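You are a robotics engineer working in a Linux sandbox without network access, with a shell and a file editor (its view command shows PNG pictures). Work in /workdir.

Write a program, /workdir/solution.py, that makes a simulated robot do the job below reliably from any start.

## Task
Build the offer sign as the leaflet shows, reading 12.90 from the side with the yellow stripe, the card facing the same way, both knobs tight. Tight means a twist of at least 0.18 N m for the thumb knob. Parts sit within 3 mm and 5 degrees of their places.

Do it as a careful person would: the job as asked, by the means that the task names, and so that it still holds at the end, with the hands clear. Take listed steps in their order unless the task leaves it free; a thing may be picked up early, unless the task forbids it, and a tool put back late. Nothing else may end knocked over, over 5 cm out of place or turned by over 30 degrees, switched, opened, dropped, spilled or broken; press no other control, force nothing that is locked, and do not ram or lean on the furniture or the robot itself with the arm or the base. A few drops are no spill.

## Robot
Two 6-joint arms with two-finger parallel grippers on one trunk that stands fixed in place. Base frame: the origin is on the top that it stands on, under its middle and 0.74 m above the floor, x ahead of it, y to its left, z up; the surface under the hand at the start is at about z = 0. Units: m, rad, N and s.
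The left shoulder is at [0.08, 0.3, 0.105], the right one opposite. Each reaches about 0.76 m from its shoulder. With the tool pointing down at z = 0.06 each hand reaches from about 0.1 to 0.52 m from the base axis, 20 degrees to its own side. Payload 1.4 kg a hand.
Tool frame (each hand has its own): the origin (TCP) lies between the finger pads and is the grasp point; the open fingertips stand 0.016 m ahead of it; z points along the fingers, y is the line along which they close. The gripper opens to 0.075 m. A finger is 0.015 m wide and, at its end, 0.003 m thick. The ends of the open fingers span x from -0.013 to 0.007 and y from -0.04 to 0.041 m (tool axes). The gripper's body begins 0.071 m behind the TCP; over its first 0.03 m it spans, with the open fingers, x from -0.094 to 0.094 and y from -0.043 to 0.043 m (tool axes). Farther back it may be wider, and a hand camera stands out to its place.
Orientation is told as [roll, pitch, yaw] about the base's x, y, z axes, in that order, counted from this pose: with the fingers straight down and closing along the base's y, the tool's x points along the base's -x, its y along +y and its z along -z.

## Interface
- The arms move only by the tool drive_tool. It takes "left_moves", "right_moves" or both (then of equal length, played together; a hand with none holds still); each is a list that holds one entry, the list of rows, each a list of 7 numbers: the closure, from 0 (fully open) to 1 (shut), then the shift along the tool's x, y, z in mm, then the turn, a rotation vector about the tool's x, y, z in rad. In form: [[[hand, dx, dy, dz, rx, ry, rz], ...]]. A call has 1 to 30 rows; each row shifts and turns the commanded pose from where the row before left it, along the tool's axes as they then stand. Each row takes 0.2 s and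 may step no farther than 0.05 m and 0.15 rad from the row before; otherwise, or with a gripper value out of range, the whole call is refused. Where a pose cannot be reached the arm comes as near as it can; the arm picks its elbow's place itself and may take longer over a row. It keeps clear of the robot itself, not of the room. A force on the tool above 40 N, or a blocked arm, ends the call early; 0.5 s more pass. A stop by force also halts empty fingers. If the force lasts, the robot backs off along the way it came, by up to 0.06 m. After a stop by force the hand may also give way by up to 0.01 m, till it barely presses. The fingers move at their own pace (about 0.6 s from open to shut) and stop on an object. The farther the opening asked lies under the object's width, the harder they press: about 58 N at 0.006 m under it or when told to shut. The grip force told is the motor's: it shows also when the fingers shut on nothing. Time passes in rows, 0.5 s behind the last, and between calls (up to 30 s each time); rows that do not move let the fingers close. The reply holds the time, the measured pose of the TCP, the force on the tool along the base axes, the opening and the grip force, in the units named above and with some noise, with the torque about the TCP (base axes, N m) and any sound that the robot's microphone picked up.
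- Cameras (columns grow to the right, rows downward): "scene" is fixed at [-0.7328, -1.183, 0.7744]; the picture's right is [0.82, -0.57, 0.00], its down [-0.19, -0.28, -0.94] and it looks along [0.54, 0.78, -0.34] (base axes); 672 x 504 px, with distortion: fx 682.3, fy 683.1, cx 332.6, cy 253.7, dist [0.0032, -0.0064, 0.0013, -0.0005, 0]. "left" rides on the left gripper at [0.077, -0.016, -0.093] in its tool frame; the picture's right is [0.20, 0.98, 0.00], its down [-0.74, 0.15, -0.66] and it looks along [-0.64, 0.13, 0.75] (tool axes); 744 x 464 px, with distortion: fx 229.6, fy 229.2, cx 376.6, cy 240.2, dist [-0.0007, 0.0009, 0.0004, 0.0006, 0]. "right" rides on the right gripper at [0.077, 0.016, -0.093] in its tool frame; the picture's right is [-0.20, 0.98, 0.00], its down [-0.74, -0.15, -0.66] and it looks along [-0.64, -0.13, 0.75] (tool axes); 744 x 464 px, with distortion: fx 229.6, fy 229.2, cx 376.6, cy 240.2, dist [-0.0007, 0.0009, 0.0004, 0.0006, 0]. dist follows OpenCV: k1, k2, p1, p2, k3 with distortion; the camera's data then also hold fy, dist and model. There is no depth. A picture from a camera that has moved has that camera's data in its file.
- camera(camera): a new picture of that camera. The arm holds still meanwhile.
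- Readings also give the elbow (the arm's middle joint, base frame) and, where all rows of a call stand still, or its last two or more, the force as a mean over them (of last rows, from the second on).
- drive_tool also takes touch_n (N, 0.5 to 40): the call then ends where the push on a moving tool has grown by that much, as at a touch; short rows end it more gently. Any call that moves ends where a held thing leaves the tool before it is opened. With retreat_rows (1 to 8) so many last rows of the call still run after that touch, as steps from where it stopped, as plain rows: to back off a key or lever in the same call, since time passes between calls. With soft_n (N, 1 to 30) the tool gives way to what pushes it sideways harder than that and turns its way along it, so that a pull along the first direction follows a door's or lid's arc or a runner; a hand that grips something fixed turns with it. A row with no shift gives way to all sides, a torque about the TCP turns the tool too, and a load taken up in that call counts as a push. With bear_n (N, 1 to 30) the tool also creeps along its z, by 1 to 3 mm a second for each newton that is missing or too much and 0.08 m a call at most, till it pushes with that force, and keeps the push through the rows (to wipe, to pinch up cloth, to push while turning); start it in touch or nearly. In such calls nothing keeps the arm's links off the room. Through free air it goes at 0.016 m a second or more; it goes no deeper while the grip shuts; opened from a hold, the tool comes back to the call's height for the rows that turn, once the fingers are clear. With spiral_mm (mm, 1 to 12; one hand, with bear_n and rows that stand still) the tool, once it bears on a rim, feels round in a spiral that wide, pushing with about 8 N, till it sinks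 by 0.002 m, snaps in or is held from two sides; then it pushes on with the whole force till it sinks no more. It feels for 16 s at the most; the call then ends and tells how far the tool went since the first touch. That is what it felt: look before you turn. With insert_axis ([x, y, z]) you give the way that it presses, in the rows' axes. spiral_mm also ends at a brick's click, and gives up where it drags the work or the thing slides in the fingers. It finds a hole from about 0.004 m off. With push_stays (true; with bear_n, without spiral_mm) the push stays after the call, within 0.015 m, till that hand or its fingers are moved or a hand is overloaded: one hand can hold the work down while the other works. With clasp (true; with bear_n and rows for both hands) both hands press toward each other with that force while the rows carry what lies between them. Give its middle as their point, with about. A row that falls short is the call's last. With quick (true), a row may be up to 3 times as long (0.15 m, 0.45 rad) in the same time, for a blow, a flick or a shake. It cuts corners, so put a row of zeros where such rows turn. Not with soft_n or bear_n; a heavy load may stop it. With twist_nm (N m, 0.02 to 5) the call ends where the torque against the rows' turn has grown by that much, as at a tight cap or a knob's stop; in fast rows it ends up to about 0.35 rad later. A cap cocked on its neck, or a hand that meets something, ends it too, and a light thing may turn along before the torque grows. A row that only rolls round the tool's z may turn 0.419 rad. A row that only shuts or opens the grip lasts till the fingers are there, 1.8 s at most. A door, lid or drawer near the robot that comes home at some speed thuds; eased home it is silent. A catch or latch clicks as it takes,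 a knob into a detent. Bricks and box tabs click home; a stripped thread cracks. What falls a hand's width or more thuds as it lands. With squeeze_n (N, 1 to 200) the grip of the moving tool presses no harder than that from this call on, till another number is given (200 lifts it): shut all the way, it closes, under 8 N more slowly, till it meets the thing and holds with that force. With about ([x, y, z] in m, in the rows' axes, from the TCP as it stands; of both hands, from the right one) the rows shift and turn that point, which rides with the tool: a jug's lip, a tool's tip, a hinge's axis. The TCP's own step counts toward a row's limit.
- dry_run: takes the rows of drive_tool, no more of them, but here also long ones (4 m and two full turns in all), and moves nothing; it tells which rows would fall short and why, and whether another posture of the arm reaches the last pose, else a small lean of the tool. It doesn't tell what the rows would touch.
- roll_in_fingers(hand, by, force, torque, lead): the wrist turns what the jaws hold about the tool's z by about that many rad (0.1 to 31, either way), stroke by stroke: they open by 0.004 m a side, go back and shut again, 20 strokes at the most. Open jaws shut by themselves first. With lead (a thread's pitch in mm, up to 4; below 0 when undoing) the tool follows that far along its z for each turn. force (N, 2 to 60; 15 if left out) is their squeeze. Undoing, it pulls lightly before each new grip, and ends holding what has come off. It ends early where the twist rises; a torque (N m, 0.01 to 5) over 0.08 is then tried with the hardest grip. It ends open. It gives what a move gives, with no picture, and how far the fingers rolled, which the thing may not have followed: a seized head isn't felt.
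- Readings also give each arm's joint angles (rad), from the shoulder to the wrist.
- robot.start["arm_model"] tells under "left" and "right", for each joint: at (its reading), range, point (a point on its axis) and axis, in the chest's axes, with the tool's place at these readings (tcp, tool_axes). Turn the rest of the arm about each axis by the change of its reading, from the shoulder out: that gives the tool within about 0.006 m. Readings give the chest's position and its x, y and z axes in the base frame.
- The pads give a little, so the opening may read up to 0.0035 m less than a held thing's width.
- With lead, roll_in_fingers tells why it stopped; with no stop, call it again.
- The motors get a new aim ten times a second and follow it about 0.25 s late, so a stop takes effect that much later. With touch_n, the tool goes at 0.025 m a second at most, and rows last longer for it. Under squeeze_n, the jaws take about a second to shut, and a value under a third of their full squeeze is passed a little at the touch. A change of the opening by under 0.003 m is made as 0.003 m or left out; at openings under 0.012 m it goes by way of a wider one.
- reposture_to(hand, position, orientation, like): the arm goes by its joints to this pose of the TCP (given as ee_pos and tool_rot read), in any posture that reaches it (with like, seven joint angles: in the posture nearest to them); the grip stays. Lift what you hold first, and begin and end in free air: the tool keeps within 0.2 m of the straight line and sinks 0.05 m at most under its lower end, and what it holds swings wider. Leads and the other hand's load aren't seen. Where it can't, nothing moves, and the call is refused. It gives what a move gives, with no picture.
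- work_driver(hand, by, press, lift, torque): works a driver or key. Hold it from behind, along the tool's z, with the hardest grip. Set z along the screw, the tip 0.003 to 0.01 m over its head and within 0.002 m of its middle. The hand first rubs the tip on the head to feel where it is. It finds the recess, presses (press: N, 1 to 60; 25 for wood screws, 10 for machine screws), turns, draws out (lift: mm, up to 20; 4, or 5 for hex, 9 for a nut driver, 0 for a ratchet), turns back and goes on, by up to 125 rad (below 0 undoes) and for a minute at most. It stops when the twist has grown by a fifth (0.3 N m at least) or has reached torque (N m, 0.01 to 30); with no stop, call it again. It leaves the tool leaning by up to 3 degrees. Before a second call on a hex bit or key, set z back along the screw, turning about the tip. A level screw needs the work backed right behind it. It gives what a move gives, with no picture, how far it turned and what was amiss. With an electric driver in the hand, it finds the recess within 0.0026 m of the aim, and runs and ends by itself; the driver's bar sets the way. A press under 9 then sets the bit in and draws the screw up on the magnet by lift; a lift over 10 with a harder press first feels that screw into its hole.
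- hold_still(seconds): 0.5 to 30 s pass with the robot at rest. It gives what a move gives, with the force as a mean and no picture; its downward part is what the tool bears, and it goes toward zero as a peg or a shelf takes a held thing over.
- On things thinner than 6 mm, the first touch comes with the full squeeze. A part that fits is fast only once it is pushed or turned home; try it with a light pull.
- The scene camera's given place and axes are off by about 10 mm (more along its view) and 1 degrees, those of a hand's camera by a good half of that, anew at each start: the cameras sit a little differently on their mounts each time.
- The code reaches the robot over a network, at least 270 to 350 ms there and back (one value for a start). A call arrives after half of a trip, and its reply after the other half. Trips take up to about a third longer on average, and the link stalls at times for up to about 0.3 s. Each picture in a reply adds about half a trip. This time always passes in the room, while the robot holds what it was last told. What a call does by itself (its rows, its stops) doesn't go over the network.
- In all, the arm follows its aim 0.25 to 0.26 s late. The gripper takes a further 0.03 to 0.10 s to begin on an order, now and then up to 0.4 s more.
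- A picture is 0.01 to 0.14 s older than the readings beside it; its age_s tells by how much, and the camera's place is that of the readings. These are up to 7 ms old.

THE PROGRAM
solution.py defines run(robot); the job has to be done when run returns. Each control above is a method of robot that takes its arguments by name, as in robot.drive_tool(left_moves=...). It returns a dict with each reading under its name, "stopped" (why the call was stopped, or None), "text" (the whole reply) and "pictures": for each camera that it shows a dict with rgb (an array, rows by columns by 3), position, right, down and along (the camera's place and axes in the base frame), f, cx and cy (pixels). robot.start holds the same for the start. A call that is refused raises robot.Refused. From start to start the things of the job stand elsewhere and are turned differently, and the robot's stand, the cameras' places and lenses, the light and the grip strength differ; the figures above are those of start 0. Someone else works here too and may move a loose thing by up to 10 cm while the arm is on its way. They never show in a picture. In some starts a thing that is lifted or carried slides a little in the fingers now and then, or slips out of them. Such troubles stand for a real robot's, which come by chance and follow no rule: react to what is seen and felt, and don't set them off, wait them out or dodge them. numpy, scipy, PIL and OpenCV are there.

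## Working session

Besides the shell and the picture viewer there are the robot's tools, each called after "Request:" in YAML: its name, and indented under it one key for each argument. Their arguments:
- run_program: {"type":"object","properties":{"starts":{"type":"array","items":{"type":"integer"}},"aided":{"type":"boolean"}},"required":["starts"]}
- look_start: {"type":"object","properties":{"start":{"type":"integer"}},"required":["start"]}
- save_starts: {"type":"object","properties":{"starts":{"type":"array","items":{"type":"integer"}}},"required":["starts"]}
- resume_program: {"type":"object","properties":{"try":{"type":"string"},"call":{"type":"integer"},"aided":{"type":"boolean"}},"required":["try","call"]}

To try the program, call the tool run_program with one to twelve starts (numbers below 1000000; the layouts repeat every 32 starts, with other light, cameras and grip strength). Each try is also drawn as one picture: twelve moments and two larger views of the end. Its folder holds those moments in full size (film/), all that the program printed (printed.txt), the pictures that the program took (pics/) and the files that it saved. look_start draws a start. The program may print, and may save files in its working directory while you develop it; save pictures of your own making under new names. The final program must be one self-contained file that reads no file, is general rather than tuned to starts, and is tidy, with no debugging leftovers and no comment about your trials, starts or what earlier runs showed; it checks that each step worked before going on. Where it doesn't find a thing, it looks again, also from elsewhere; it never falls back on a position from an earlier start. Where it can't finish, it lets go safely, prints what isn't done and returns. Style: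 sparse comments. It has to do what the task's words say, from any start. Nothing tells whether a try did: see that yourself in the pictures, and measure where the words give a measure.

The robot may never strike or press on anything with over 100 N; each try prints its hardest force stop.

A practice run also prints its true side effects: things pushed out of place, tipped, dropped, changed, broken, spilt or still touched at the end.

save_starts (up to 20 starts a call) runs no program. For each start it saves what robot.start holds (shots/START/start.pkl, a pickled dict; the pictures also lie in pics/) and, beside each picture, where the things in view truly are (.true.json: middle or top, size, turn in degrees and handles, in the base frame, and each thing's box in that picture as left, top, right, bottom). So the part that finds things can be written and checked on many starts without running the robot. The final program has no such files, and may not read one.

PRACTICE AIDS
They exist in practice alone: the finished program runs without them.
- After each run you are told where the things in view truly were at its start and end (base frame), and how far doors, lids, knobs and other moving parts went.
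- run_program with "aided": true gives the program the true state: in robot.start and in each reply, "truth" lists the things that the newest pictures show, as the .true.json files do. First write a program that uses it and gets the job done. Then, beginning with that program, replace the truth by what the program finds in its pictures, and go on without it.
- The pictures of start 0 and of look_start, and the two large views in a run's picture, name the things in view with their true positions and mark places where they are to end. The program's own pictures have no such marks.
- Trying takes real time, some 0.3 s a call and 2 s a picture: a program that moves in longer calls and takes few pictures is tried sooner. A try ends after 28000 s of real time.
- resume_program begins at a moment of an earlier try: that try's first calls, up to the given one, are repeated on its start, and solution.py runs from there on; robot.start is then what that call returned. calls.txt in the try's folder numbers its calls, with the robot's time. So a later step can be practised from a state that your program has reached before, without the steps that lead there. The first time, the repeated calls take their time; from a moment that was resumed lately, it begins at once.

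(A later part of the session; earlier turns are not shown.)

Request:
run_program:
  starts: [320,321,322,323,324,325,326,327,328,329,330,331]

```text
start 320: the program ran to its end; ended at 2976 s after 1293 calls; force stops 0; side effects: none; picture: runs/042_start320/film.png
truly, at the start (base frame, m): tile rail middle [0.095, 0.544, 0.007], turned 16.0 degrees; card rail middle [0.18, 0.656, 0.01], turned -18.0 degrees; top rail middle [0.5, 0.671, 0.006], turned 72.0 degrees; sign post middle [0.352, 0.439, 0.091], turned -97.0 degrees; sign post middle [0.345, 0.38, 0.091], turned -97.0 degrees; offer card middle [0.392, 0.404, 0.043], turned -97.0 degrees; figure one tile middle [0.356, 0.094, 0.025], turned -168.0 degrees; figure two tile middle [0.43, -0.028, 0.025], turned 53.0 degrees; decimal point tile middle [0.352, 0.26, 0.025], turned 64.0 degrees; figure nine tile middle [0.163, 0.193, 0.025], turned 140.0 degrees; figure zero tile middle [0.3, 0.112, 0.025], turned -31.0 degrees; thumb knob middle [0.46, 0.388, 0.01], turned 172.0 degrees; violet price fence middle [0.38, -0.315, 0.026], turned -90.0 degrees; aloe price fence middle [0.42, -0.315, 0.026], turned -90.0 degrees; peach price fence middle [0.46, -0.315, 0.026], turned -90.0 degrees; slotted plate holder middle [0.42, -0.36, 0.008], turned -90.0 degrees
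truly, at the end (base frame, m): tile rail middle [0.25, 0.35, 0.047], turned -90.0 degrees; card rail middle [0.25, 0.35, 0.104], turned -90.0 degrees; top rail middle [0.25, 0.35, 0.168], turned 90.0 degrees; sign post middle [0.25, 0.45, 0.099], turned -92.0 degrees; sign post middle [0.25, 0.25, 0.099], turned -93.0 degrees; offer card middle [0.25, 0.35, 0.136], turned -90.0 degrees; figure one tile middle [0.25, 0.414, 0.073], turned -90.0 degrees; figure two tile middle [0.25, 0.379, 0.073], turned -90.0 degrees; decimal point tile middle [0.25, 0.353, 0.073], turned -90.0 degrees; figure nine tile middle [0.249, 0.326, 0.073], turned -91.0 degrees; figure zero tile middle [0.249, 0.289, 0.073], turned -91.0 degrees; thumb knob middle [0.249, 0.25, 0.184], turned 113.0 degrees; thumb knob middle [0.249, 0.45, 0.184], turned 166.0 degrees; lane divider middle [0.27, -0.393, 0.026], turned -91.0 degrees; back stop middle [0.38, -0.425, 0.048], turned -90.0 degrees; lane divider middle [0.27, -0.346, 0.026], turned -89.0 degrees
The sign is built.

start 321: the program ran to its end; ended at 2711 s after 1196 calls; force stops 0; side effects: none; picture: runs/042_start321/film.png
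truly, at the start (base frame, m): tile rail middle [0.493, 0.174, 0.007], turned 86.0 degrees; card rail middle [0.317, 0.245, 0.01], turned -54.0 degrees; top rail middle [0.435, 0.208, 0.006], turned -86.0 degrees; sign post middle [0.425, -0.038, 0.091], turned -87.0 degrees; sign post middle [0.429, -0.098, 0.091], turned -87.0 degrees; offer card middle [0.471, -0.066, 0.043], turned -87.0 degrees; figure one tile middle [0.267, -0.393, 0.025], turned -148.0 degrees; figure two tile middle [0.353, -0.216, 0.025], turned -6.0 degrees; decimal point tile middle [0.239, -0.23, 0.025], turned -120.0 degrees; figure nine tile middle [0.425, -0.326, 0.025], turned -134.0 degrees; figure zero tile middle [0.395, -0.381, 0.025], turned 13.0 degrees; thumb knob middle [0.154, 0.312, 0.01], turned -22.0 degrees; thumb knob middle [0.083, 0.077, 0.01], turned 121.0 degrees; figure three tile middle [0.315, -0.4, 0.025], turned -86.0 degrees; figure six tile middle [0.235, -0.33, 0.025], turned -92.0 degrees; offer sign leaflet middle [0.618, -0.289, 0.133], turned -88.0 degrees
truly, at the end (base frame, m): tile rail middle [0.25, -0.05, 0.047], turned 90.0 degrees; card rail middle [0.25, -0.05, 0.104], turned -90.0 degrees; top rail middle [0.25, -0.05, 0.168], turned -90.0 degrees; sign post middle [0.25, 0.05, 0.099], turned -92.0 degrees; sign post middle [0.25, -0.15, 0.099], turned -93.0 degrees; offer card middle [0.25, -0.05, 0.136], turned -90.0 degrees; figure one tile middle [0.251, 0.015, 0.073], turned -90.0 degrees; figure two tile middle [0.25, -0.02, 0.073], turned -91.0 degrees; figure nine tile middle [0.25, -0.072, 0.073], turned -90.0 degrees; figure zero tile middle [0.25, -0.11, 0.073], turned -91.0 degrees; thumb knob middle [0.25, 0.05, 0.184],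 turned 76.0 degrees; thumb knob middle [0.25, -0.15, 0.184], turned 157.0 degrees; figure three tile middle [0.315, -0.4, 0.025], turned -86.0 degrees; figure six tile middle [0.235, -0.33, 0.025], turned -92.0 degrees; lane divider middle [0.27, -0.699, 0.026], turned -92.0 degrees; lane divider middle [0.27, -0.746, 0.026], turned -89.0 degrees
The sign is built.

start 322: the program ran to its end; ended at 2504 s after 1057 calls; force stops 0; side effects: none; picture: runs/042_start322/film.png
truly, at the start (base frame, m): tile rail middle [0.295, 0.691, 0.007], turned -102.0 degrees; card rail middle [0.365, 0.658, 0.01], turned -93.0 degrees; top rail middle [0.569, 0.515, 0.006], turned 91.0 degrees; sign post middle [0.373, 0.361, 0.091], turned -79.0 degrees; sign post middle [0.384, 0.302, 0.091], turned -79.0 degrees; offer card middle [0.422, 0.34, 0.043], turned -79.0 degrees; figure one tile middle [0.111, 0.118, 0.025], turned 41.0 degrees; figure two tile middle [0.269, 0.176, 0.025], turned -81.0 degrees; decimal point tile middle [0.336, 0.171, 0.025], turned -129.0 degrees; figure nine tile middle [0.238, 0.12, 0.025], turned 6.0 degrees; figure zero tile middle [0.356, 0.091, 0.025], turned -36.0 degrees; thumb knob middle [0.12, 0.425, 0.01], turned 102.0 degrees; thumb knob middle [0.199, 0.657, 0.01], turned 163.0 degrees; violet price fence middle [0.38, -0.315, 0.026], turned -90.0 degrees; aloe price fence middle [0.42, -0.315, 0.026], turned -90.0 degrees; peach price fence middle [0.46, -0.315, 0.026], turned -90.0 degrees
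truly, at the end (base frame, m): tile rail middle [0.25, 0.35, 0.047], turned -90.0 degrees; card rail middle [0.25, 0.35, 0.104], turned -90.0 degrees; top rail middle [0.25, 0.35, 0.168], turned 90.0 degrees; sign post middle [0.25, 0.45, 0.099], turned -93.0 degrees; sign post middle [0.25, 0.25, 0.099], turned -93.0 degrees; offer card middle [0.25, 0.35, 0.136], turned -90.0 degrees; figure one tile middle [0.25, 0.414, 0.073], turned -90.0 degrees; figure two tile middle [0.25, 0.381, 0.073], turned -89.0 degrees; decimal point tile middle [0.25, 0.355, 0.073], turned -89.0 degrees; figure nine tile middle [0.25, 0.328, 0.073], turned -90.0 degrees; figure zero tile middle [0.249, 0.288, 0.073], turned -90.0 degrees; thumb knob middle [0.25, 0.25, 0.184], turned 112.0 degrees; thumb knob middle [0.25, 0.45, 0.184], turned 125.0 degrees; lane divider middle [0.27, -0.393, 0.026], turned -91.0 degrees; back stop middle [0.38, -0.425, 0.048], turned -90.0 degrees; sign base middle [0.25, 0.35, 0.018], turned -90.0 degrees
The sign is built.

start 323: the program ran to its end; ended at 2370 s after 1055 calls; force stops 0; side effects: none; picture: runs/042_start323/film.png
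truly, at the start (base frame, m): tile rail middle [0.268, 0.278, 0.007], turned -75.0 degrees; card rail middle [0.539, 0.199, 0.01], turned 96.0 degrees; top rail middle [0.447, 0.23, 0.006], turned -89.0 degrees; sign post middle [0.346, -0.036, 0.091], turned -90.0 degrees; sign post middle [0.346, -0.096, 0.091], turned -90.0 degrees; offer card middle [0.39, -0.066, 0.043], turned -90.0 degrees; figure one tile middle [0.358, -0.338, 0.025], turned 155.0 degrees; figure two tile middle [0.345, -0.221, 0.025], turned 46.0 degrees; decimal point tile middle [0.248, -0.215, 0.025], turned 107.0 degrees; figure nine tile middle [0.156, -0.058, 0.025], turned -154.0 degrees; figure zero tile middle [0.158, -0.355, 0.025], turned -30.0 degrees; thumb knob middle [0.346, 0.162, 0.01], turned -123.0 degrees; thumb knob middle [0.135, 0.084, 0.01], turned -125.0 degrees; figure three tile middle [0.315, -0.4, 0.025], turned -86.0 degrees; figure six tile middle [0.235, -0.33, 0.025], turned -92.0 degrees; offer sign leaflet middle [0.596, -0.219, 0.133], turned -93.0 degrees
truly, at the end (base frame, m): tile rail middle [0.25, -0.05, 0.047], turned -90.0 degrees; card rail middle [0.25, -0.05, 0.104], turned 90.0 degrees; top rail middle [0.25, -0.05, 0.168], turned -90.0 degrees; sign post middle [0.25, 0.05, 0.099], turned -92.0 degrees; sign post middle [0.25, -0.15, 0.099], turned -92.0 degrees; offer card middle [0.25, -0.05, 0.136], turned -90.0 degrees; figure one tile middle [0.25, 0.014, 0.073], turned -90.0 degrees; figure two tile middle [0.249, -0.021, 0.073], turned -90.0 degrees; decimal point tile middle [0.25, -0.047, 0.073], turned -90.0 degrees; figure nine tile middle [0.25, -0.074, 0.073], turned -90.0 degrees; figure zero tile middle [0.249, -0.111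, 0.073], turned -90.0 degrees; thumb knob middle [0.249, 0.05, 0.184], turned -176.0 degrees; thumb knob middle [0.249, -0.15, 0.184], turned 151.0 degrees; figure three tile middle [0.315, -0.4, 0.025], turned -86.0 degrees; figure six tile middle [0.235, -0.33, 0.025], turned -92.0 degrees; lane divider middle [0.27, -0.699, 0.026], turned -92.0 degrees
The sign is built.

start 324: the program ran to its end; ended at 1069 s after 433 calls; force stops 0; side effects: none; picture: runs/042_start324/film.png
truly, at the start (base frame, m): tile rail middle [0.054, 0.719, 0.007], turned -82.0 degrees; card rail middle [0.325, 0.818, 0.01], turned -107.0 degrees; top rail middle [0.591, 0.759, 0.006], turned -45.0 degrees; sign post middle [0.34, 0.497, 0.091], turned -92.0 degrees; sign post middle [0.338, 0.437, 0.091], turned -92.0 degrees; offer card middle [0.383, 0.466, 0.043], turned -92.0 degrees; figure one tile middle [0.247, 0.094, 0.025], turned -163.0 degrees; figure two tile middle [0.133, 0.345, 0.025], turned 77.0 degrees; decimal point tile middle [0.103, 0.122, 0.025], turned 114.0 degrees; figure nine tile middle [0.162, 0.097, 0.025], turned 116.0 degrees; figure zero tile middle [0.405, 0.304, 0.025], turned -135.0 degrees; thumb knob middle [0.114, 0.447, 0.01], turned 158.0 degrees; thumb knob middle [0.343, 0.661, 0.01], turned 90.0 degrees; back stop middle [0.38, -0.325, 0.048], turned -90.0 degrees; back stop middle [0.42, -0.325, 0.048], turned -90.0 degrees; back stop middle [0.46, -0.325, 0.048], turned -90.0 degrees
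truly, at the end (base frame, m): tile rail middle [0.231, 0.451, 0.026], turned -86.0 degrees; card rail middle [0.325, 0.818, 0.01], turned -107.0 degrees; top rail middle [0.529, 0.693, 0.006], turned -12.0 degrees; sign post middle [0.365, 0.502, 0.061], turned -1.0 degrees; sign post middle [0.391, 0.337, 0.013], turned -62.0 degrees; offer card middle [0.396, 0.465, 0.043], turned -91.0 degrees; figure one tile middle [0.247, 0.094, 0.025], turned -163.0 degrees; decimal point tile middle [0.103, 0.122, 0.025], turned 114.0 degrees; figure nine tile middle [0.162, 0.097, 0.025], turned 116.0 degrees; figure zero tile middle [0.405, 0.304, 0.025], turned -135.0 degrees; thumb knob middle [0.114, 0.447, 0.01], turned 158.0 degrees; thumb knob middle [0.343, 0.661, 0.01], turned 90.0 degrees; sign base middle [0.276, 0.401, 0.018], turned -86.0 degrees; post holder middle [0.37, 0.465, 0.012], turned -91.0 degrees; back stop middle [0.38, -0.325, 0.048], turned -90.0 degrees; lane divider middle [0.27, -0.293, 0.026], turned -91.0 degrees
Not done: the tile rail, the price, the card rail, the card, the top rail, the knobs (the tile rail is out of reach)

start 325: the program ran to its end; ended at 2831 s after 1214 calls; force stops 0; side effects: none; picture: runs/042_start325/film.png
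truly, at the start (base frame, m): tile rail middle [0.249, 0.413, 0.007], turned -98.0 degrees; card rail middle [0.364, 0.359, 0.01], turned -93.0 degrees; top rail middle [0.539, 0.287, 0.006], turned 92.0 degrees; sign post middle [0.425, 0.181, 0.091], turned -87.0 degrees; sign post middle [0.428, 0.122, 0.091], turned -87.0 degrees; offer card middle [0.47, 0.154, 0.043], turned -87.0 degrees; figure one tile middle [0.417, -0.077, 0.025], turned -86.0 degrees; figure two tile middle [0.346, -0.096, 0.025], turned -159.0 degrees; decimal point tile middle [0.362, -0.189, 0.025], turned 140.0 degrees; figure nine tile middle [0.239, -0.304, 0.025], turned 149.0 degrees; thumb knob middle [0.475, 0.39, 0.01], turned -116.0 degrees; thumb knob middle [0.425, 0.384, 0.01], turned -93.0 degrees; figure three tile middle [0.315, -0.25, 0.025], turned -86.0 degrees; post holder middle [0.446, 0.153, 0.012], turned -87.0 degrees; figure six tile middle [0.235, -0.18, 0.025], turned -92.0 degrees; sign base middle [0.25, 0.1, 0.018], turned -90.0 degrees
truly, at the end (base frame, m): tile rail middle [0.25, 0.1, 0.047], turned 90.0 degrees; card rail middle [0.25, 0.1, 0.104], turned 90.0 degrees; top rail middle [0.25, 0.1, 0.168], turned 90.0 degrees; sign post middle [0.25, 0.2, 0.099], turned -92.0 degrees; sign post middle [0.25, 0.0, 0.099], turned 177.0 degrees; offer card middle [0.25, 0.1, 0.136], turned -90.0 degrees; figure one tile middle [0.251, 0.164, 0.073], turned -90.0 degrees; figure two tile middle [0.25, 0.129, 0.073], turned -90.0 degrees; decimal point tile middle [0.25, 0.103, 0.073], turned -90.0 degrees; figure nine tile middle [0.25, 0.076, 0.073], turned -90.0 degrees; figure zero tile middle [0.25, 0.038, 0.073], turned -90.0 degrees; thumb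 knob middle [0.25, 0.2, 0.184], turned -160.0 degrees; thumb knob middle [0.25, 0.0, 0.184], turned 174.0 degrees; lane divider middle [0.27, -0.549, 0.026], turned -92.0 degrees; lane divider middle [0.27, -0.596, 0.026], turned -89.0 degrees; lane divider middle [0.27, -0.643, 0.026], turned -91.0 degrees
The sign is built.

start 326: the program ran to its end; ended at 2810 s after 1234 calls; force stops 0; side effects: none; picture: runs/042_start326/film.png
truly, at the start (base frame, m): tile rail middle [0.445, 0.396, 0.007], turned 115.0 degrees; card rail middle [0.579, 0.257, 0.01], turned -135.0 degrees; top rail middle [0.647, 0.254, 0.006], turned -135.0 degrees; sign post middle [0.463, 0.066, 0.091], turned -156.0 degrees; sign post middle [0.408, 0.042, 0.091], turned -156.0 degrees; offer card middle [0.453, 0.013, 0.043], turned -156.0 degrees; figure one tile middle [0.327, -0.047, 0.025], turned -168.0 degrees; figure two tile middle [0.147, -0.151, 0.025], turned 74.0 degrees; decimal point tile middle [0.223, -0.065, 0.025], turned 7.0 degrees; figure nine tile middle [0.282, -0.203, 0.025], turned -162.0 degrees; figure zero tile middle [0.045, 0.079, 0.025], turned 19.0 degrees; thumb knob middle [0.677, -0.011, 0.01], turned 120.0 degrees; thumb knob middle [0.45, 0.24, 0.01], turned 6.0 degrees; offer sign leaflet middle [0.392, -0.289, 0.133], turned -135.0 degrees; sign base middle [0.283, 0.141, 0.018], turned -135.0 degrees; post holder middle [0.443, 0.035, 0.012], turned -156.0 degrees
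truly, at the end (base frame, m): tile rail middle [0.283, 0.141, 0.047], turned 45.0 degrees; card rail middle [0.283, 0.141, 0.104], turned 45.0 degrees; top rail middle [0.283, 0.141, 0.168], turned 45.0 degrees; sign post middle [0.354, 0.212, 0.099], turned -137.0 degrees; sign post middle [0.212, 0.071, 0.099], turned -138.0 degrees; offer card middle [0.283, 0.141, 0.136], turned -135.0 degrees; figure one tile middle [0.328, 0.187, 0.073], turned -135.0 degrees; figure two tile middle [0.304, 0.163, 0.073], turned -135.0 degrees; decimal point tile middle [0.285, 0.144, 0.073], turned -135.0 degrees; figure nine tile middle [0.266, 0.125, 0.073], turned -135.0 degrees; figure zero tile middle [0.24, 0.099, 0.073], turned -135.0 degrees; thumb knob middle [0.212, 0.071, 0.184], turned -103.0 degrees; thumb knob middle [0.354, 0.212, 0.184], turned 21.0 degrees; offer sign leaflet middle [0.392, -0.289, 0.133], turned -135.0 degrees; peach price fence middle [-0.039, -0.477, 0.026], turned -135.0 degrees; aloe price fence middle [-0.067, -0.449, 0.026], turned -135.0 degrees
The sign is built.

start 327: the program ran to its end; ended at 3064 s after 1303 calls; force stops 0; side effects: none; picture: runs/042_start327/film.png
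truly, at the start (base frame, m): tile rail middle [0.102, 0.722, 0.007], turned 80.0 degrees; card rail middle [0.283, 0.787, 0.01], turned 52.0 degrees; top rail middle [0.506, 0.64, 0.006], turned 124.0 degrees; sign post middle [0.355, 0.431, 0.091], turned -89.0 degrees; sign post middle [0.356, 0.371, 0.091], turned -89.0 degrees; offer card middle [0.399, 0.402, 0.043], turned -89.0 degrees; figure one tile middle [0.416, 0.129, 0.025], turned 126.0 degrees; figure two tile middle [0.404, 0.227, 0.025], turned 44.0 degrees; decimal point tile middle [0.48, 0.279, 0.025], turned 118.0 degrees; figure nine tile middle [0.321, 0.242, 0.025], turned 45.0 degrees; figure zero tile middle [0.132, 0.491, 0.025], turned 92.0 degrees; thumb knob middle [0.328, 0.654, 0.01], turned 166.0 degrees; thumb knob middle [0.279, 0.646, 0.01], turned -11.0 degrees; back stop middle [0.38, -0.325, 0.048], turned -90.0 degrees; back stop middle [0.42, -0.325, 0.048], turned -90.0 degrees; back stop middle [0.46, -0.325, 0.048], turned -90.0 degrees
truly, at the end (base frame, m): tile rail middle [0.25, 0.45, 0.047], turned 90.0 degrees; card rail middle [0.25, 0.45, 0.104], turned 90.0 degrees; top rail middle [0.25, 0.45, 0.168], turned 90.0 degrees; sign post middle [0.25, 0.55, 0.099], turned -2.0 degrees; sign post middle [0.25, 0.35, 0.099], turned -93.0 degrees; offer card middle [0.25, 0.45, 0.136], turned -90.0 degrees; figure one tile middle [0.25, 0.514, 0.073], turned -90.0 degrees; figure two tile middle [0.249, 0.48, 0.073], turned -90.0 degrees; decimal point tile middle [0.249, 0.454, 0.073], turned -90.0 degrees; figure nine tile middle [0.249, 0.427, 0.073], turned -90.0 degrees; figure zero tile middle [0.249, 0.389, 0.073], turned -90.0 degrees; thumb knob middle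 [0.249, 0.55, 0.184], turned 138.0 degrees; thumb knob middle [0.249, 0.35, 0.184], turned -49.0 degrees; sign base middle [0.25, 0.45, 0.018], turned -90.0 degrees; lane divider middle [0.27, -0.293, 0.026], turned -91.0 degrees; back stop middle [0.38, -0.325, 0.048], turned -90.0 degrees
The sign is built.

start 328: the program ran to its end; ended at 2943 s after 1294 calls; force stops 0; side effects: none; picture: runs/042_start328/film.png
truly, at the start (base frame, m): tile rail middle [0.272, 0.263, 0.007], turned -93.0 degrees; card rail middle [0.347, 0.169, 0.01], turned -85.0 degrees; top rail middle [0.438, 0.156, 0.006], turned 107.0 degrees; sign post middle [0.311, -0.062, 0.091], turned -84.0 degrees; sign post middle [0.317, -0.122, 0.091], turned -84.0 degrees; offer card middle [0.358, -0.087, 0.043], turned -84.0 degrees; figure one tile middle [0.268, -0.344, 0.025], turned -1.0 degrees; figure two tile middle [0.169, -0.421, 0.025], turned -117.0 degrees; decimal point tile middle [0.43, -0.155, 0.025], turned -135.0 degrees; figure nine tile middle [0.25, -0.282, 0.025], turned -3.0 degrees; figure zero tile middle [0.376, -0.275, 0.025], turned 56.0 degrees; thumb knob middle [0.126, 0.114, 0.01], turned 169.0 degrees; thumb knob middle [0.207, 0.196, 0.01], turned -17.0 degrees; offer sign leaflet middle [0.578, -0.256, 0.133], turned -90.0 degrees; figure three tile middle [0.265, -0.4, 0.025], turned -86.0 degrees; figure six tile middle [0.185, -0.33, 0.025], turned -92.0 degrees
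truly, at the end (base frame, m): tile rail middle [0.2, -0.05, 0.047], turned -90.0 degrees; card rail middle [0.2, -0.05, 0.104], turned -90.0 degrees; top rail middle [0.2, -0.051, 0.168], turned 90.0 degrees; sign post middle [0.2, 0.05, 0.099], turned -2.0 degrees; sign post middle [0.2, -0.15, 0.099], turned -92.0 degrees; offer card middle [0.2, -0.05, 0.136], turned -90.0 degrees; figure nine tile middle [0.2, -0.074, 0.073], turned -90.0 degrees; figure zero tile middle [0.2, -0.111, 0.073], turned -90.0 degrees; thumb knob middle [0.2, -0.15, 0.184], turned 87.0 degrees; thumb knob middle [0.2, 0.05, 0.184], turned 8.0 degrees; figure three tile middle [0.265, -0.4, 0.025], turned -86.0 degrees; figure six tile middle [0.185, -0.33, 0.025], turned -92.0 degrees; lane divider middle [0.22, -0.699, 0.026], turned -92.0 degrees; violet price fence middle [0.33, -0.715, 0.026], turned -90.0 degrees; lane divider middle [0.22, -0.746, 0.026], turned -89.0 degrees; aloe price fence middle [0.37, -0.715, 0.026], turned -90.0 degrees
The sign is built.

start 329: the program ran to its end; ended at 2712 s after 1241 calls; force stops 0; side effects: none; picture: runs/042_start329/film.png
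truly, at the start (base frame, m): tile rail middle [0.288, 0.268, 0.007], turned -87.0 degrees; card rail middle [0.373, 0.339, 0.01], turned -89.0 degrees; top rail middle [0.452, 0.249, 0.006], turned -91.0 degrees; sign post middle [0.357, -0.036, 0.091], turned -81.0 degrees; sign post middle [0.367, -0.095, 0.091], turned -81.0 degrees; offer card middle [0.406, -0.059, 0.043], turned -81.0 degrees; figure one tile middle [0.336, -0.279, 0.025], turned -17.0 degrees; figure two tile middle [0.108, 0.053, 0.025], turned 20.0 degrees; decimal point tile middle [0.162, -0.282, 0.025], turned 80.0 degrees; figure zero tile middle [0.483, -0.07, 0.025], turned -12.0 degrees; thumb knob middle [0.63, 0.123, 0.01], turned -60.0 degrees; thumb knob middle [0.577, 0.256, 0.01], turned -55.0 degrees; figure three tile middle [0.315, -0.35, 0.025], turned -86.0 degrees; figure six tile middle [0.235, -0.28, 0.025], turned -92.0 degrees; offer sign leaflet middle [0.624, -0.2, 0.133], turned -90.0 degrees; post holder middle [0.382, -0.063, 0.012], turned -81.0 degrees
truly, at the end (base frame, m): tile rail middle [0.25, 0.0, 0.047], turned -90.0 degrees; card rail middle [0.25, 0.0, 0.104], turned 90.0 degrees; top rail middle [0.249, 0.0, 0.168], turned -90.0 degrees; sign post middle [0.249, -0.1, 0.099], turned -92.0 degrees; offer card middle [0.249, 0.0, 0.136], turned -90.0 degrees; figure zero tile middle [0.249, -0.061, 0.073], turned -91.0 degrees; thumb knob middle [0.249, -0.1, 0.184], turned -71.0 degrees; lane divider middle [0.27, -0.649, 0.026], turned -92.0 degrees; figure three tile middle [0.315, -0.35, 0.025], turned -86.0 degrees; figure six tile middle [0.235, -0.28, 0.025], turned -92.0 degrees; lane divider middle [0.27, -0.696, 0.026], turned -89.0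 degrees; violet price fence middle [0.38, -0.665, 0.026], turned -90.0 degrees; lane divider middle [0.27, -0.743, 0.026], turned -91.0 degrees; aloe price fence middle [0.42, -0.665, 0.026], turned -90.0 degrees
The sign is built.

start 330: the program ran to its end; ended at 2339 s after 1014 calls; force stops 0; side effects: none; picture: runs/042_start330/film.png
truly, at the start (base frame, m): tile rail middle [0.536, 0.098, 0.007], turned 72.0 degrees; card rail middle [0.42, 0.257, 0.01], turned 84.0 degrees; top rail middle [0.221, 0.139, 0.006], turned -25.0 degrees; sign post middle [0.345, -0.052, 0.091], turned -86.0 degrees; sign post middle [0.349, -0.112, 0.091], turned -86.0 degrees; offer card middle [0.391, -0.079, 0.043], turned -86.0 degrees; figure one tile middle [0.277, -0.35, 0.025], turned 127.0 degrees; figure two tile middle [0.362, -0.332, 0.025], turned -91.0 degrees; decimal point tile middle [0.432, -0.364, 0.025], turned -5.0 degrees; figure nine tile middle [0.359, -0.437, 0.025], turned -145.0 degrees; figure zero tile middle [0.149, -0.51, 0.025], turned -53.0 degrees; thumb knob middle [0.549, -0.146, 0.01], turned -78.0 degrees; thumb knob middle [0.351, 0.234, 0.01], turned 161.0 degrees; sign base middle [0.25, -0.15, 0.018], turned -90.0 degrees; figure six tile middle [0.235, -0.43, 0.025], turned -92.0 degrees; post holder middle [0.367, -0.081, 0.012], turned -86.0 degrees
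truly, at the end (base frame, m): tile rail middle [0.25, -0.15, 0.047], turned 90.0 degrees; card rail middle [0.25, -0.15, 0.104], turned 90.0 degrees; top rail middle [0.251, -0.149, 0.168], turned -90.0 degrees; sign post middle [0.25, -0.05, 0.099], turned -3.0 degrees; sign post middle [0.25, -0.25, 0.099], turned -93.0 degrees; offer card middle [0.25, -0.15, 0.136], turned -90.0 degrees; figure one tile middle [0.25, -0.086, 0.073], turned -90.0 degrees; figure two tile middle [0.25, -0.119, 0.073], turned -90.0 degrees; decimal point tile middle [0.25, -0.145, 0.073], turned -90.0 degrees; figure nine tile middle [0.25, -0.172, 0.073], turned -90.0 degrees; figure zero tile middle [0.25, -0.209, 0.073], turned -90.0 degrees; thumb knob middle [0.25, -0.25, 0.184], turned -59.0 degrees; thumb knob middle [0.25, -0.05, 0.184], turned 136.0 degrees; figure six tile middle [0.235, -0.43, 0.025], turned -92.0 degrees; figure three tile middle [0.315, -0.5, 0.025], turned -86.0 degrees
The sign is built.

start 331: the program ran to its end; ended at 2637 s after 1172 calls; force stops 0; side effects: none; picture: runs/042_start331/film.png
truly, at the start (base frame, m): tile rail middle [0.225, 0.71, 0.007], turned -98.0 degrees; card rail middle [0.03, 0.551, 0.01], turned -49.0 degrees; top rail middle [0.504, 0.599, 0.006], turned 96.0 degrees; sign post middle [0.368, 0.393, 0.091], turned -89.0 degrees; sign post middle [0.369, 0.333, 0.091], turned -89.0 degrees; offer card middle [0.412, 0.364, 0.043], turned -89.0 degrees; figure one tile middle [0.394, 0.061, 0.025], turned 94.0 degrees; figure two tile middle [0.283, 0.162, 0.025], turned -173.0 degrees; decimal point tile middle [0.349, 0.142, 0.025], turned 63.0 degrees; figure nine tile middle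 [0.173, -0.043, 0.025], turned -138.0 degrees; figure zero tile middle [0.314, 0.088, 0.025], turned 103.0 degrees; thumb knob middle [0.303, 0.587, 0.01], turned -155.0 degrees; thumb knob middle [0.44, 0.741, 0.01], turned -99.0 degrees; violet price fence middle [0.38, -0.315, 0.026], turned -90.0 degrees; aloe price fence middle [0.42, -0.315, 0.026], turned -90.0 degrees; peach price fence middle [0.46, -0.315, 0.026], turned -90.0 degrees
truly, at the end (base frame, m): tile rail middle [0.25, 0.35, 0.047], turned -90.0 degrees; card rail middle [0.25, 0.35, 0.104], turned -90.0 degrees; top rail middle [0.251, 0.35, 0.168], turned -90.0 degrees; sign post middle [0.25, 0.45, 0.099], turned -92.0 degrees; sign post middle [0.25, 0.25, 0.099], turned -93.0 degrees; offer card middle [0.25, 0.35, 0.136], turned -90.0 degrees; figure one tile middle [0.25, 0.414, 0.073], turned -90.0 degrees; figure two tile middle [0.25, 0.379, 0.073], turned -90.0 degrees; decimal point tile middle [0.25, 0.353, 0.073], turned -90.0 degrees; figure nine tile middle [0.25, 0.326, 0.073], turned -90.0 degrees; figure zero tile middle [0.25, 0.288, 0.073], turned -90.0 degrees; thumb knob middle [0.25, 0.25, 0.184], turned 142.0 degrees; thumb knob middle [0.25, 0.45, 0.184], turned -147.0 degrees; lane divider middle [0.27, -0.393, 0.026], turned -91.0 degrees; back stop middle [0.38, -0.425, 0.048], turned -90.0 degrees; lane divider middle [0.27, -0.346, 0.026], turned -89.0 degrees
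The sign is built.
```

View /workdir/runs/042_start324/film.png

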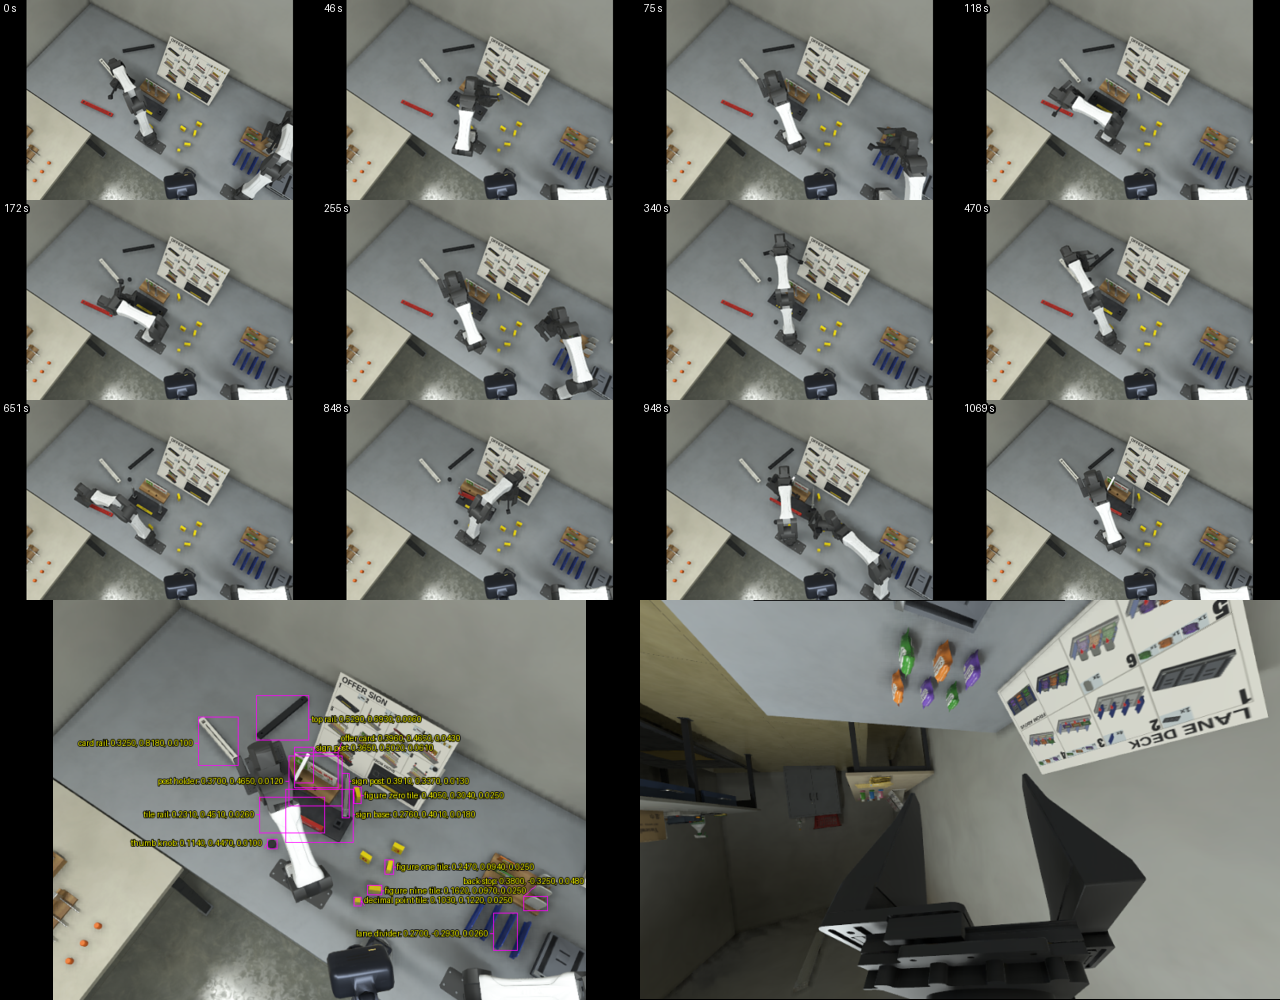

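```bash
cd /workdir; ls runs/042_start324 runs/042_start324/film; ls runs/042_start324/pics | wc -l; cat src/e_belief.py; sed -n 1,176p src/f_track.py
```

```text
runs/042_start324:
calls.txt
film
film.png
pics
printed.txt
solution.py

runs/042_start324/film:
00_0s.png
01_46s.png
02_75s.png
03_118s.png
04_172s.png
05_255s.png
06_340s.png
07_470s.png
08_651s.png
09_848s.png
10_948s.png
11_1069s.png
240
# ---------------------------------------------------------------- what is where

ON_TABLE = np.array([6, 6, 0.2, 2, 2, 80]) * 1e-3
FOUND = np.array([2, 2, 0.2, 2, 2, 50]) * 1e-3
SNUG = np.diag([0.3, 0.3, 0.3, 3, 3, 3]) ** 2 * 1e-6
STANDING = np.array([1.5, 1.5, 0.3, 10, 10, 20]) * 1e-3


class Thing:
    """A part with its pose: in the tool's frame while an arm holds it, else in the room's."""

    def __init__(self, name, shape, slots):
        self.name, self.shape, self.slots = name, shape, slots
        self.T, self.arm = None, None

    def pose(self):
        return self.arm.tool() @ self.T if self.arm else self.T

    def scatter(self, spread, pivot=None):
        """The covariance of a shift, and of a turn about pivot, by so much."""
        moves = twists(np.eye(3), np.zeros(3) if pivot is None else pivot - pos(self.T)) * spread
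        return moves @ moves.T

    def lengthwise(self, spread):
        """The covariance of a slide along its length."""
        return np.outer(*2 * [np.r_[spread * self.T[:3, 0], 0, 0, 0]])

    def boxes(self, T=None):
        T = self.pose() if T is None else T
        return [(T @ frame(box[:3]), box[3:]) for box in self.shape.boxes]


class Belief:
    """One Kalman filter over both arms' calibration and the poses of all things."""

    def __init__(self):
        self.arms = [Arm("left", 0), Arm("right", CAL_MEAN.size)]
        self.things = []
        self.cov = np.diag(np.tile(CAL_SPREAD.ravel(), 2) ** 2)

    def known(self):
        return [thing for thing in self.things if thing.T is not None]

    def add(self, name, shape):
        thing = Thing(name, shape, len(self.cov) + np.arange(6))
        self.things.append(thing)
        self.cov = np.pad(self.cov, (0, 6))
        return thing

    def snapshot(self):
        return self.cov.copy(), [arm.cal.copy() for arm in self.arms], [thing.T for thing in self.things]

    def restore(self, snapshot):
        self.cov, cals, poses = copy.deepcopy(snapshot)
        for arm, cal in zip(self.arms, cals):
            arm.cal = cal
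        for thing, T in zip(self.things, poses):
            thing.T = T

    def put(self, thing, T, spread=ON_TABLE, arm=None, pivot=None):
        thing.T, thing.arm = T, arm
        self.cov[thing.slots] = self.cov[:, thing.slots] = 0
        self.loosen(thing, thing.scatter(spread, pivot))

    def loosen(self, thing, cov):
        self.cov[np.ix_(thing.slots, thing.slots)] += cov

    def pin(self, thing):
        """Take a thing's pose as exact, so that all else is counted from it."""
        self.correct(np.eye(len(self.cov))[thing.slots], 1e10 * np.eye(6), np.zeros(6))

    def wander(self, arm, q):
        """What the calibration does not explain fades as the arm moves on."""
        keep = 0.97 * np.exp(-abs(q - arm.seen_at).sum() / 0.6)
        slots = arm.slots[DRIFT]
        arm.cal[DRIFT] *= keep
        self.cov[slots] *= keep
        self.cov[:, slots] *= keep
        self.cov[slots, slots] += (1 - keep ** 2) * CAL_SPREAD[DRIFT] ** 2
        arm.seen_at = q.copy()

    def tool_twists(self, arm, q, way):
        J = np.zeros((6, len(self.cov)))
        J[:, arm.slots[:MOUNT]] = arm.jacobian(q, way)[:, None] * arm.terms(q, way)
        J[:, arm.slots[MOUNT]] = twists(np.eye(3), pos(arm.mount()))
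        return J

    def seen_from(self, picture, thing):
        """How the filter's state moves a thing against a picture's camera."""
        J = -self.tool_twists(picture.arm, picture.q, picture.way)
        J[:, picture.arm.slots[LENS]] = -twists(axes(picture.tool()), pos(picture.pose()))
        place = pos(thing.pose())
        if thing.arm:
            J += self.tool_twists(thing.arm, thing.arm.q, thing.arm.way)
        J[:, thing.slots] = twists(axes(thing.arm.tool()) if thing.arm else np.eye(3), place)
        return twists(np.eye(3), -place) @ J

    def shift(self, change):
        for arm in self.arms:
            arm.cal += change[arm.slots]
        for thing in self.known():
            thing.T = nudged(thing.T, change[thing.slots])

    def correct(self, J, information, pull):
        """Take in a measurement of J @ state, given as information and information @ value."""
        cross = self.cov @ J.T
        gain = cross @ np.linalg.inv(np.eye(6) + information @ J @ cross)
        self.cov -= gain @ information @ cross.T
        self.cov = (self.cov + self.cov.T) / 2
        self.shift(gain @ pull)
# ---------------------------------------------------------------- matching shapes to pictures

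def block(x, y, z):
    low, high = np.array([x, y, z], float).T
    return frame((low + high) / 2), (high - low) / 2


FIXTURES = [block((-0.052, 0.052), (-0.052, 0.052), (0, 0.1)), block((-0.25, 0.03), (-0.03, 0.03), (0.1, 0.8))]
for y in (0.3, -0.3):
    FIXTURES += [block((0.02, 0.1), (y - 0.04, y + 0.04), (0, 0.15)),
                 block((0.02, 0.097), (y - 0.102, y + 0.102), (0, 0.002))]


def behind(eye, points, boxes, pad):
    """Which points are hidden from the eye by boxes."""
    if not boxes:
        return np.zeros(len(points), bool)
    back, half = inv(np.array([T for T, _ in boxes])), np.array([h for _, h in boxes])[:, None] + pad
    start = apply(back, eye)[:, None]
    rays = apply(back, points) - start + 1e-12
    cuts = np.sort([(half - start) / rays, (-half - start) / rays], 0)
    return (np.maximum(cuts[0].max(-1), 0) < np.minimum(cuts[1].min(-1), 1)).any(0)


def behind_balls(eye, points, balls):
    rays = points - eye
    along = np.clip((balls[:, :3] - eye) @ rays.T / norm(rays) ** 2, 0, 1)
    return (norm(along[..., None] * rays - (balls[:, None, :3] - eye)) < balls[:, 3:] + 0.003).any(0)


def in_sight(picture, points, boxes):
    camera = picture.pose()
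    shown = picture.lookup(picture.free, picture.pixels(apply(inv(camera), points))) > 0
    shown[shown] = ~(behind(pos(camera), points[shown], boxes, 0.001)
                     | behind_balls(pos(camera), points[shown], picture.balls))
    return shown


def colour_match(picture, shape, poses, open_view):
    """For each pose: how well the shape's colour fills its outline and ends there, and how much of it shows."""
    M = inv(picture.pose()) @ poses
    eye = pos(inv(M))

    def facing(spots, first):
        return eye @ spots[:, first:first + 3].T - (spots[:, :3] * spots[:, first:first + 3]).sum(1)

    def sample(spots, weights, colour):
        u = picture.pixels(apply(M, spots[:, :3]))
        shown = weights * picture.lookup(open_view, u)
        share = shown.sum(1) / (weights.sum(1) + 1e-9)
        return picture.tint(colour, u), shown / (shown.sum(1, keepdims=True) + 1e-9), share

    skin, halo = shape.skin, shape.halo
    inner, inner_weights, shown = sample(skin, np.maximum(facing(skin, 3), 0) * skin[:, 6], shape.colour)
    outer, outer_weights, around = sample(halo, (facing(halo, 3) * facing(halo, 6) < 0) * halo[:, 9], shape.colour)
    high, low = (inner * inner_weights).sum(1, keepdims=True), (outer * outer_weights).sum(1, keepdims=True)
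    level, step = (high + low) / 2, np.maximum(high - low, 0.1) / 3
    fits = ((ramp(inner, level - step, level + step) * inner_weights).sum(1)
            - (ramp(outer, level - step, level + step) * outer_weights).sum(1)) * ramp(high - low, 0, 0.7)[:, 0]
    if shape.badge:
        colour, spots = shape.badge
        values, weights, share = sample(spots, np.ones_like(facing(spots, 3)), colour)
        share *= ramp(facing(spots, 3)[:, 0] / norm(eye), 0.1, 0.3) / 2
        fits += share * ((np.clip(values, 0, 1) * weights).sum(1) - fits)
    return fits, np.minimum(shown, 1.5 * around)


def climb(score, poses, step, rounds=(1, 0.6, 0.35, 0.2), keep=10):
    """Random search: the best poses are scattered again and again, by less each time."""
    for shrink in rounds:
        best = poses[np.argsort(-score(poses))[:keep]]
        noise = shrink * RNG.normal(size=(24, len(best), 6)) @ step.T
        poses = np.concatenate([best, nudged(best, noise).reshape(-1, 4, 4)])
    scores = score(poses)
    return poses[scores.argmax()], scores.max()


def root(cov):
    values, vectors = np.linalg.eigh(cov)
    return vectors * np.sqrt(np.maximum(values, 1e-14))


Fit = namedtuple("Fit", "T information pull support")


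class Outline:
    """Points along those edges of a shape that a picture should show."""

    def __init__(self, picture, shape, T, boxes):
        self.picture, self.camera = picture, picture.pose()
        edges, eye = shape.edges, apply(inv(T), pos(self.camera))
        a, b = edges[:, :3], edges[:, 3:6]
        view = unit(eye - (a + b) / 2)
        facing = np.array([(view * edges[:, 6:9]).sum(1), (view * edges[:, 9:12]).sum(1)])
        visible = np.where(edges[:, 12] > 0, facing.prod(0) < 0, facing.max(0) > 0.12)
        if shape.colour == DARK:
            visible &= np.maximum(apply(T, a)[:, 2], apply(T, b)[:, 2]) > 0.002
        span = norm(np.cross(view, b - a)) / norm(eye - (a + b) / 2) * picture.focal[0]
        counts = visible * np.clip(np.round(span / 4 + 0.2), 0, 30).astype(int)
        self.edge = np.repeat(np.arange(len(edges)), counts)
        t = (np.arange(counts.sum()) - np.repeat(counts.cumsum() - counts, counts) + 0.5) / counts[self.edge]
        self.points, self.along = a[self.edge] + t[:, None] * (b - a)[self.edge], unit(b - a)[self.edge]
        total = len(t)
        own = [(T @ frame(box[:3]), box[3:]) for box in shape.boxes]
        places = apply(T, self.points)
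        kept = in_sight(picture, places, boxes) & ~behind(pos(self.camera), places, own, -0.0004)
        self.points, self.along, self.edge = self.points[kept], self.along[kept], self.edge[kept]
        self.shown = kept.sum() / max(total, 1)

    def project(self, T):
        """Pixels, steps across the edges there, and by how many steps a nudge of T moves them."""
        M = inv(self.camera) @ T
        seen = apply(M, self.points)
        u = self.picture.pixels(seen)
        normals = unit(self.picture.pixels(seen + 1e-4 * self.along @ axes(M).T) - u) @ [[0, 1], [-1, 0]]
        scaled = normals * self.picture.focal / seen[:, 2:]
        pull = np.c_[scaled, -(scaled * seen[:, :2]).sum(1) / seen[:, 2]] @ axes(self.camera).T
        stride = np.maximum(0.0006 * self.picture.focal[0] / seen[:, 2:], 1)
        return u, normals * stride, np.c_[pull, np.cross(self.points @ axes(T).T, pull)] / stride

    def contrast(self, u, normals, reach):
        """The strength of edges across each point, at offsets of half a step."""
        offsets = np.arange(-2 * reach - 2, 2 * reach + 3) / 2
        beside = np.vstack([u + side * normals @ [[0, -1], [1, 0]] for side in (-1, 0, 1)])
        where = beside[:, None] + offsets[:, None] * np.tile(normals, (3, 1))[:, None]
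        lines = self.picture.sample(where).reshape(3, len(u), -1, 3).mean(0)
        return offsets[2:-2], norm(lines[:, 4:] - lines[:, :-4]) / np.sqrt(lines[:, 2:-2].mean(2) + 15)

    def nearest_edges(self, u, normals, reach):
        offsets, strength = self.contrast(u, normals, reach)
        left, middle, right = strength[:, :-2], strength[:, 1:-1], strength[:, 2:]
        merit = ((middle >= left) & (middle > right) & (middle > 0.9)) * np.minimum(middle, 5)
        rows, k = np.arange(len(u)), (merit * np.exp(-(offsets[1:-1] / reach) ** 2)).argmax(1)
        a, b, c = left[rows, k], middle[rows, k], right[rows, k]
        shift = np.clip(0.25 * (a - c) / np.minimum(a - 2 * b + c, -1e-6), -0.25, 0.25)
        return offsets[k + 1] + shift, np.minimum(merit[rows, k] / 3, 1)

    def refine(self, T, prior, cov):
        """Fit the edges from T on. Gives the pose, what the edges tell about prior, and their support."""
        crowd = np.bincount(self.edge)[self.edge]
        precision = np.linalg.inv(cov + 1e-12 * np.eye(6))
        for reach in (3, 2, 2):
            u, normals, J = self.project(T)
            offsets, strength = self.nearest_edges(u, normals, reach)
            start, step = between(prior, T), np.zeros(6)
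            for _ in range(4):
                misses = offsets - J @ step
                weights = strength / (1 + (misses / (0.3 * reach)) ** 2) ** 2 / (0.3 ** 2 + crowd * 0.15 ** 2)
                information, pull = J.T * weights @ J, J.T @ (weights * (offsets + J @ start))
                step = np.linalg.solve(information + precision, pull) - start
            T = nudged(T, step)
        ray = pos(T) - pos(self.camera)
        floor = block_diag(0.00012 ** 2 * np.eye(3) + 0.003 ** 2 * np.outer(ray, ray),
                           0.004 ** 2 * np.eye(3) - 0.0037 ** 2 * np.outer(unit(ray), unit(ray)))
        blur = np.linalg.inv(np.eye(6) + information @ floor)
        return Fit(T, blur @ information, blur @ pull, ((strength > 0) & (abs(misses) < 0.8)).mean())


def edge_search(outlines, T, cov):
    """The pose within cov whose edges lie best on those of the outlines' pictures."""
    views = [outline.project(T) for outline in outlines]
    moves = np.vstack([J for _, _, J in views]) @ root(cov)
    spread = norm(moves).max()
    if spread < 0.8:
        return T
    reach = int(min(3 * spread + 2, 24))
    strength = np.vstack([outline.contrast(u, normals, reach)[1] for outline, (u, normals, _) in zip(outlines, views)])
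    strength = np.minimum(strength / 4, 1) ** 0.7
    best, rows = np.zeros((1, 6)), np.arange(len(moves))
    for shrink in (1, 0.5, 0.25, 0.12):
        table = cv2.GaussianBlur(strength, (0, 0), 1 + 0.5 * spread * shrink, sigmaY=0.01)
        trials = best[RNG.integers(len(best), size=700)] + shrink * RNG.normal(size=(700, 6))
        trials[:len(best)] = best
        columns = np.clip(2 * (trials @ moves.T + reach) + 0.5, 0, 4 * reach).astype(int)
        best = trials[np.argsort(0.002 * norm(trials) ** 2 - table[rows, columns].mean(1))[:12]]
    return nudged(T, root(cov) @ best[0])
```

```bash
cd /workdir/dev && export OMP_NUM_THREADS=1 && python - <<'E'
from off import *
d='042_start324';n=pic_names(d)
t={int(l.split()[0]):l.split()[1] for l in open(f'/workdir/runs/{d}/calls.txt') if l.split()[0].isdigit()}
cs=[c for c in n if 400<float(t[c])<700 and n[c].endswith('left')]
print([(c,t[c]) for c in cs])
ims=[]
for c in cs[::max(1,len(cs)//24)][:30]:
    im=cv2.resize(raw(d,c),(320,200));cv2.putText(im,'%d %s'%(c,t[c]),(3,14),0,.5,(0,255,0));ims.append(im)
sheet(ims,5)
E
sed -n 1,110p ../src/g_sight.py
```

```text
[(163, '411.2'), (176, '452.7'), (180, '463.2'), (183, '468.0'), (186, '474.3'), (192, '489.5'), (194, '493.2'), (196, '498.4'), (199, '504.5'), (206, '523.8'), (209, '526.9'), (213, '530.9'), (219, '544.9'), (227, '571.1'), (229, '574.5'), (231, '580.2'), (234, '586.2'), (241, '601.4'), (244, '604.4'), (249, '610.0'), (255, '624.5'), (263, '649.0'), (265, '651.6'), (267, '655.4'), (271, '662.9'), (278, '681.6'), (281, '684.7'), (288, '693.2')]
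# ---------------------------------------------------------------- finding things

def agreement(shares):
    """How well a picture bears out what is believed; 1 where it shows too little to tell."""
    shares = [share for share in shares.values() if share is not None]
    return np.mean(shares) if len(shares) > 2 else 1


class Sight(Belief):
    """Finds things in pictures and feeds what it measures to the filter."""

    def boxes(self, skip=()):
        return FIXTURES + [box for thing in self.known() if thing not in skip for box in thing.boxes()]

    def open_view(self, picture, skip=()):
        """1 where neither the robot nor a known thing is in the picture."""
        view, cube = picture.free.copy(), grid(*3 * [np.linspace(-1, 1, 9)])
        bodies = [apply(T, cube * (half + 0.001)) for T, half in self.boxes(skip)]
        bodies += [ball[:3] + 1.1 * ball[3] * unit(cube[::7]) for ball in picture.balls]
        for points in map(partial(apply, inv(picture.pose())), bodies):
            points = points[points[:, 2] > 0.02 + abs(points[:, :2]).max(1) / 4]
            if len(points):
                cv2.fillConvexPoly(view, cv2.convexHull(picture.pixels(points).round().astype(np.int32)), 0)
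        return view

    def fit(self, picture, thing, cov, tries=2):
        """The best fit of a thing within cov of where it is expected; None if it is hidden."""
        prior, boxes = thing.pose(), self.boxes([thing])
        outline = Outline(picture, thing.shape, prior, boxes)
        if len(outline.points) < 10 or outline.shown < 0.2:
            return None
        fits, moves = [outline.refine(edge_search([outline], prior, cov), prior, cov)], outline.project(prior)[2]
        if norm(moves @ root(cov)).max() < 5 or thing.shape.colour == METAL:
            return fits[0]
        view, precision = self.open_view(picture, [thing]), np.linalg.inv(cov + 1e-12 * np.eye(6))
        near = np.linalg.inv(precision + moves.T @ moves / len(moves) / 2.5 ** 2)

        def score(poses):
            match, shown = colour_match(picture, thing.shape, poses, view)
            steps = between(prior, poses)
            return match * ramp(shown, 0, 0.4) - 0.004 * (steps @ precision * steps).sum(1)

        for _ in range(tries):
            scatter = RNG.normal(size=(600, 6)) * RNG.uniform(0, 1.3, (600, 1)) @ root(cov).T
            T = climb(score, nudged(prior, scatter), root(cov), (0.4, 0.25, 0.15, 0.1, 0.06))[0]
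            outline = Outline(picture, thing.shape, T, boxes)
            if len(outline.points) >= 10 and outline.shown >= 0.2:
                fits.append(outline.refine(edge_search([outline], T, near), prior, cov))
        return max(fits, key=lambda fit: fit.support)

    def track(self, picture, thing, need=0.55):
        """Measure a thing where it is expected. Gives the share of its edges found, None if it is hidden."""
        J = self.seen_from(picture, thing)
        cov = J @ self.cov @ J.T
        fit = self.fit(picture, thing, cov)
        if fit is None:
            return None
        surprise = fit.pull @ np.linalg.pinv(fit.information + fit.information @ cov @ fit.information, 1e-9) @ fit.pull
        support = fit.support * (surprise < 40)
        if support >= need:
            self.correct(J, fit.information, fit.pull)
        return support

    def take_in(self, picture, things=None, skip=()):
        """Measure things where they are expected; if few show there, allow that the arm has given way more than usual."""
        self.wander(picture.arm, picture.q)
        things, drift = [thing for thing in things or self.known() if thing not in skip], picture.arm.slots[DRIFT]
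        before = self.snapshot()
        shares = {thing: self.track(picture, thing) for thing in things}
        if agreement(shares) < 0.62:
            first = self.snapshot()
            self.restore(before)
            self.cov[drift, drift] += (5 * CAL_SPREAD[DRIFT]) ** 2
            again = {thing: self.track(picture, thing, need=0.65) for thing in things}
            if agreement(again) > agreement(shares) + 0.1:
                return again
            self.restore(first)
        return shares

    def locate(self, thing, pictures, slack):
        """Measure a thing that may have jumped within slack. Gives the shares of the pictures that show it.

        A jump counts only if it explains all pictures together clearly better.
        """
        def score(shares):
            return np.mean([0.5 if share is None else share for share in shares])

        before = self.snapshot()
        shares = [self.track(picture, thing) for picture in pictures]
        best = score(shares) + 0.15, shares, self.snapshot()
        for order in itertools.permutations(pictures) if min(score([share]) for share in shares) < 0.7 else ():
            self.restore(before)
            self.loosen(thing, slack)
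            for picture in order:
                self.track(picture, thing, need=0.62)
            shares = [fit and fit.support for fit in (self.fit(picture, thing, SNUG) for picture in pictures)]
            if score(shares) > max(best[0], 0.58):
                best = score(shares), shares, self.snapshot()
        self.restore(best[2])
        return [share for share in best[1] if share is not None]

    def learn_lens(self, picture):
        """Find where the camera sits from a picture of the open fingers against a blurred room."""
        arm, fingers = picture.arm, self.add("fingers", open_fingers(picture.arm.side))
        self.put(fingers, np.eye(4), np.zeros(6), arm)
        picture.free = np.ones_like(picture.free)
        guesses = np.outer(np.arange(-0.036, 0.05, 0.005), np.r_[arm.lens()[:3, 2], 0, 0, 0])

        def support(guess, need=np.inf):
            arm.cal[LENS] = guess
```

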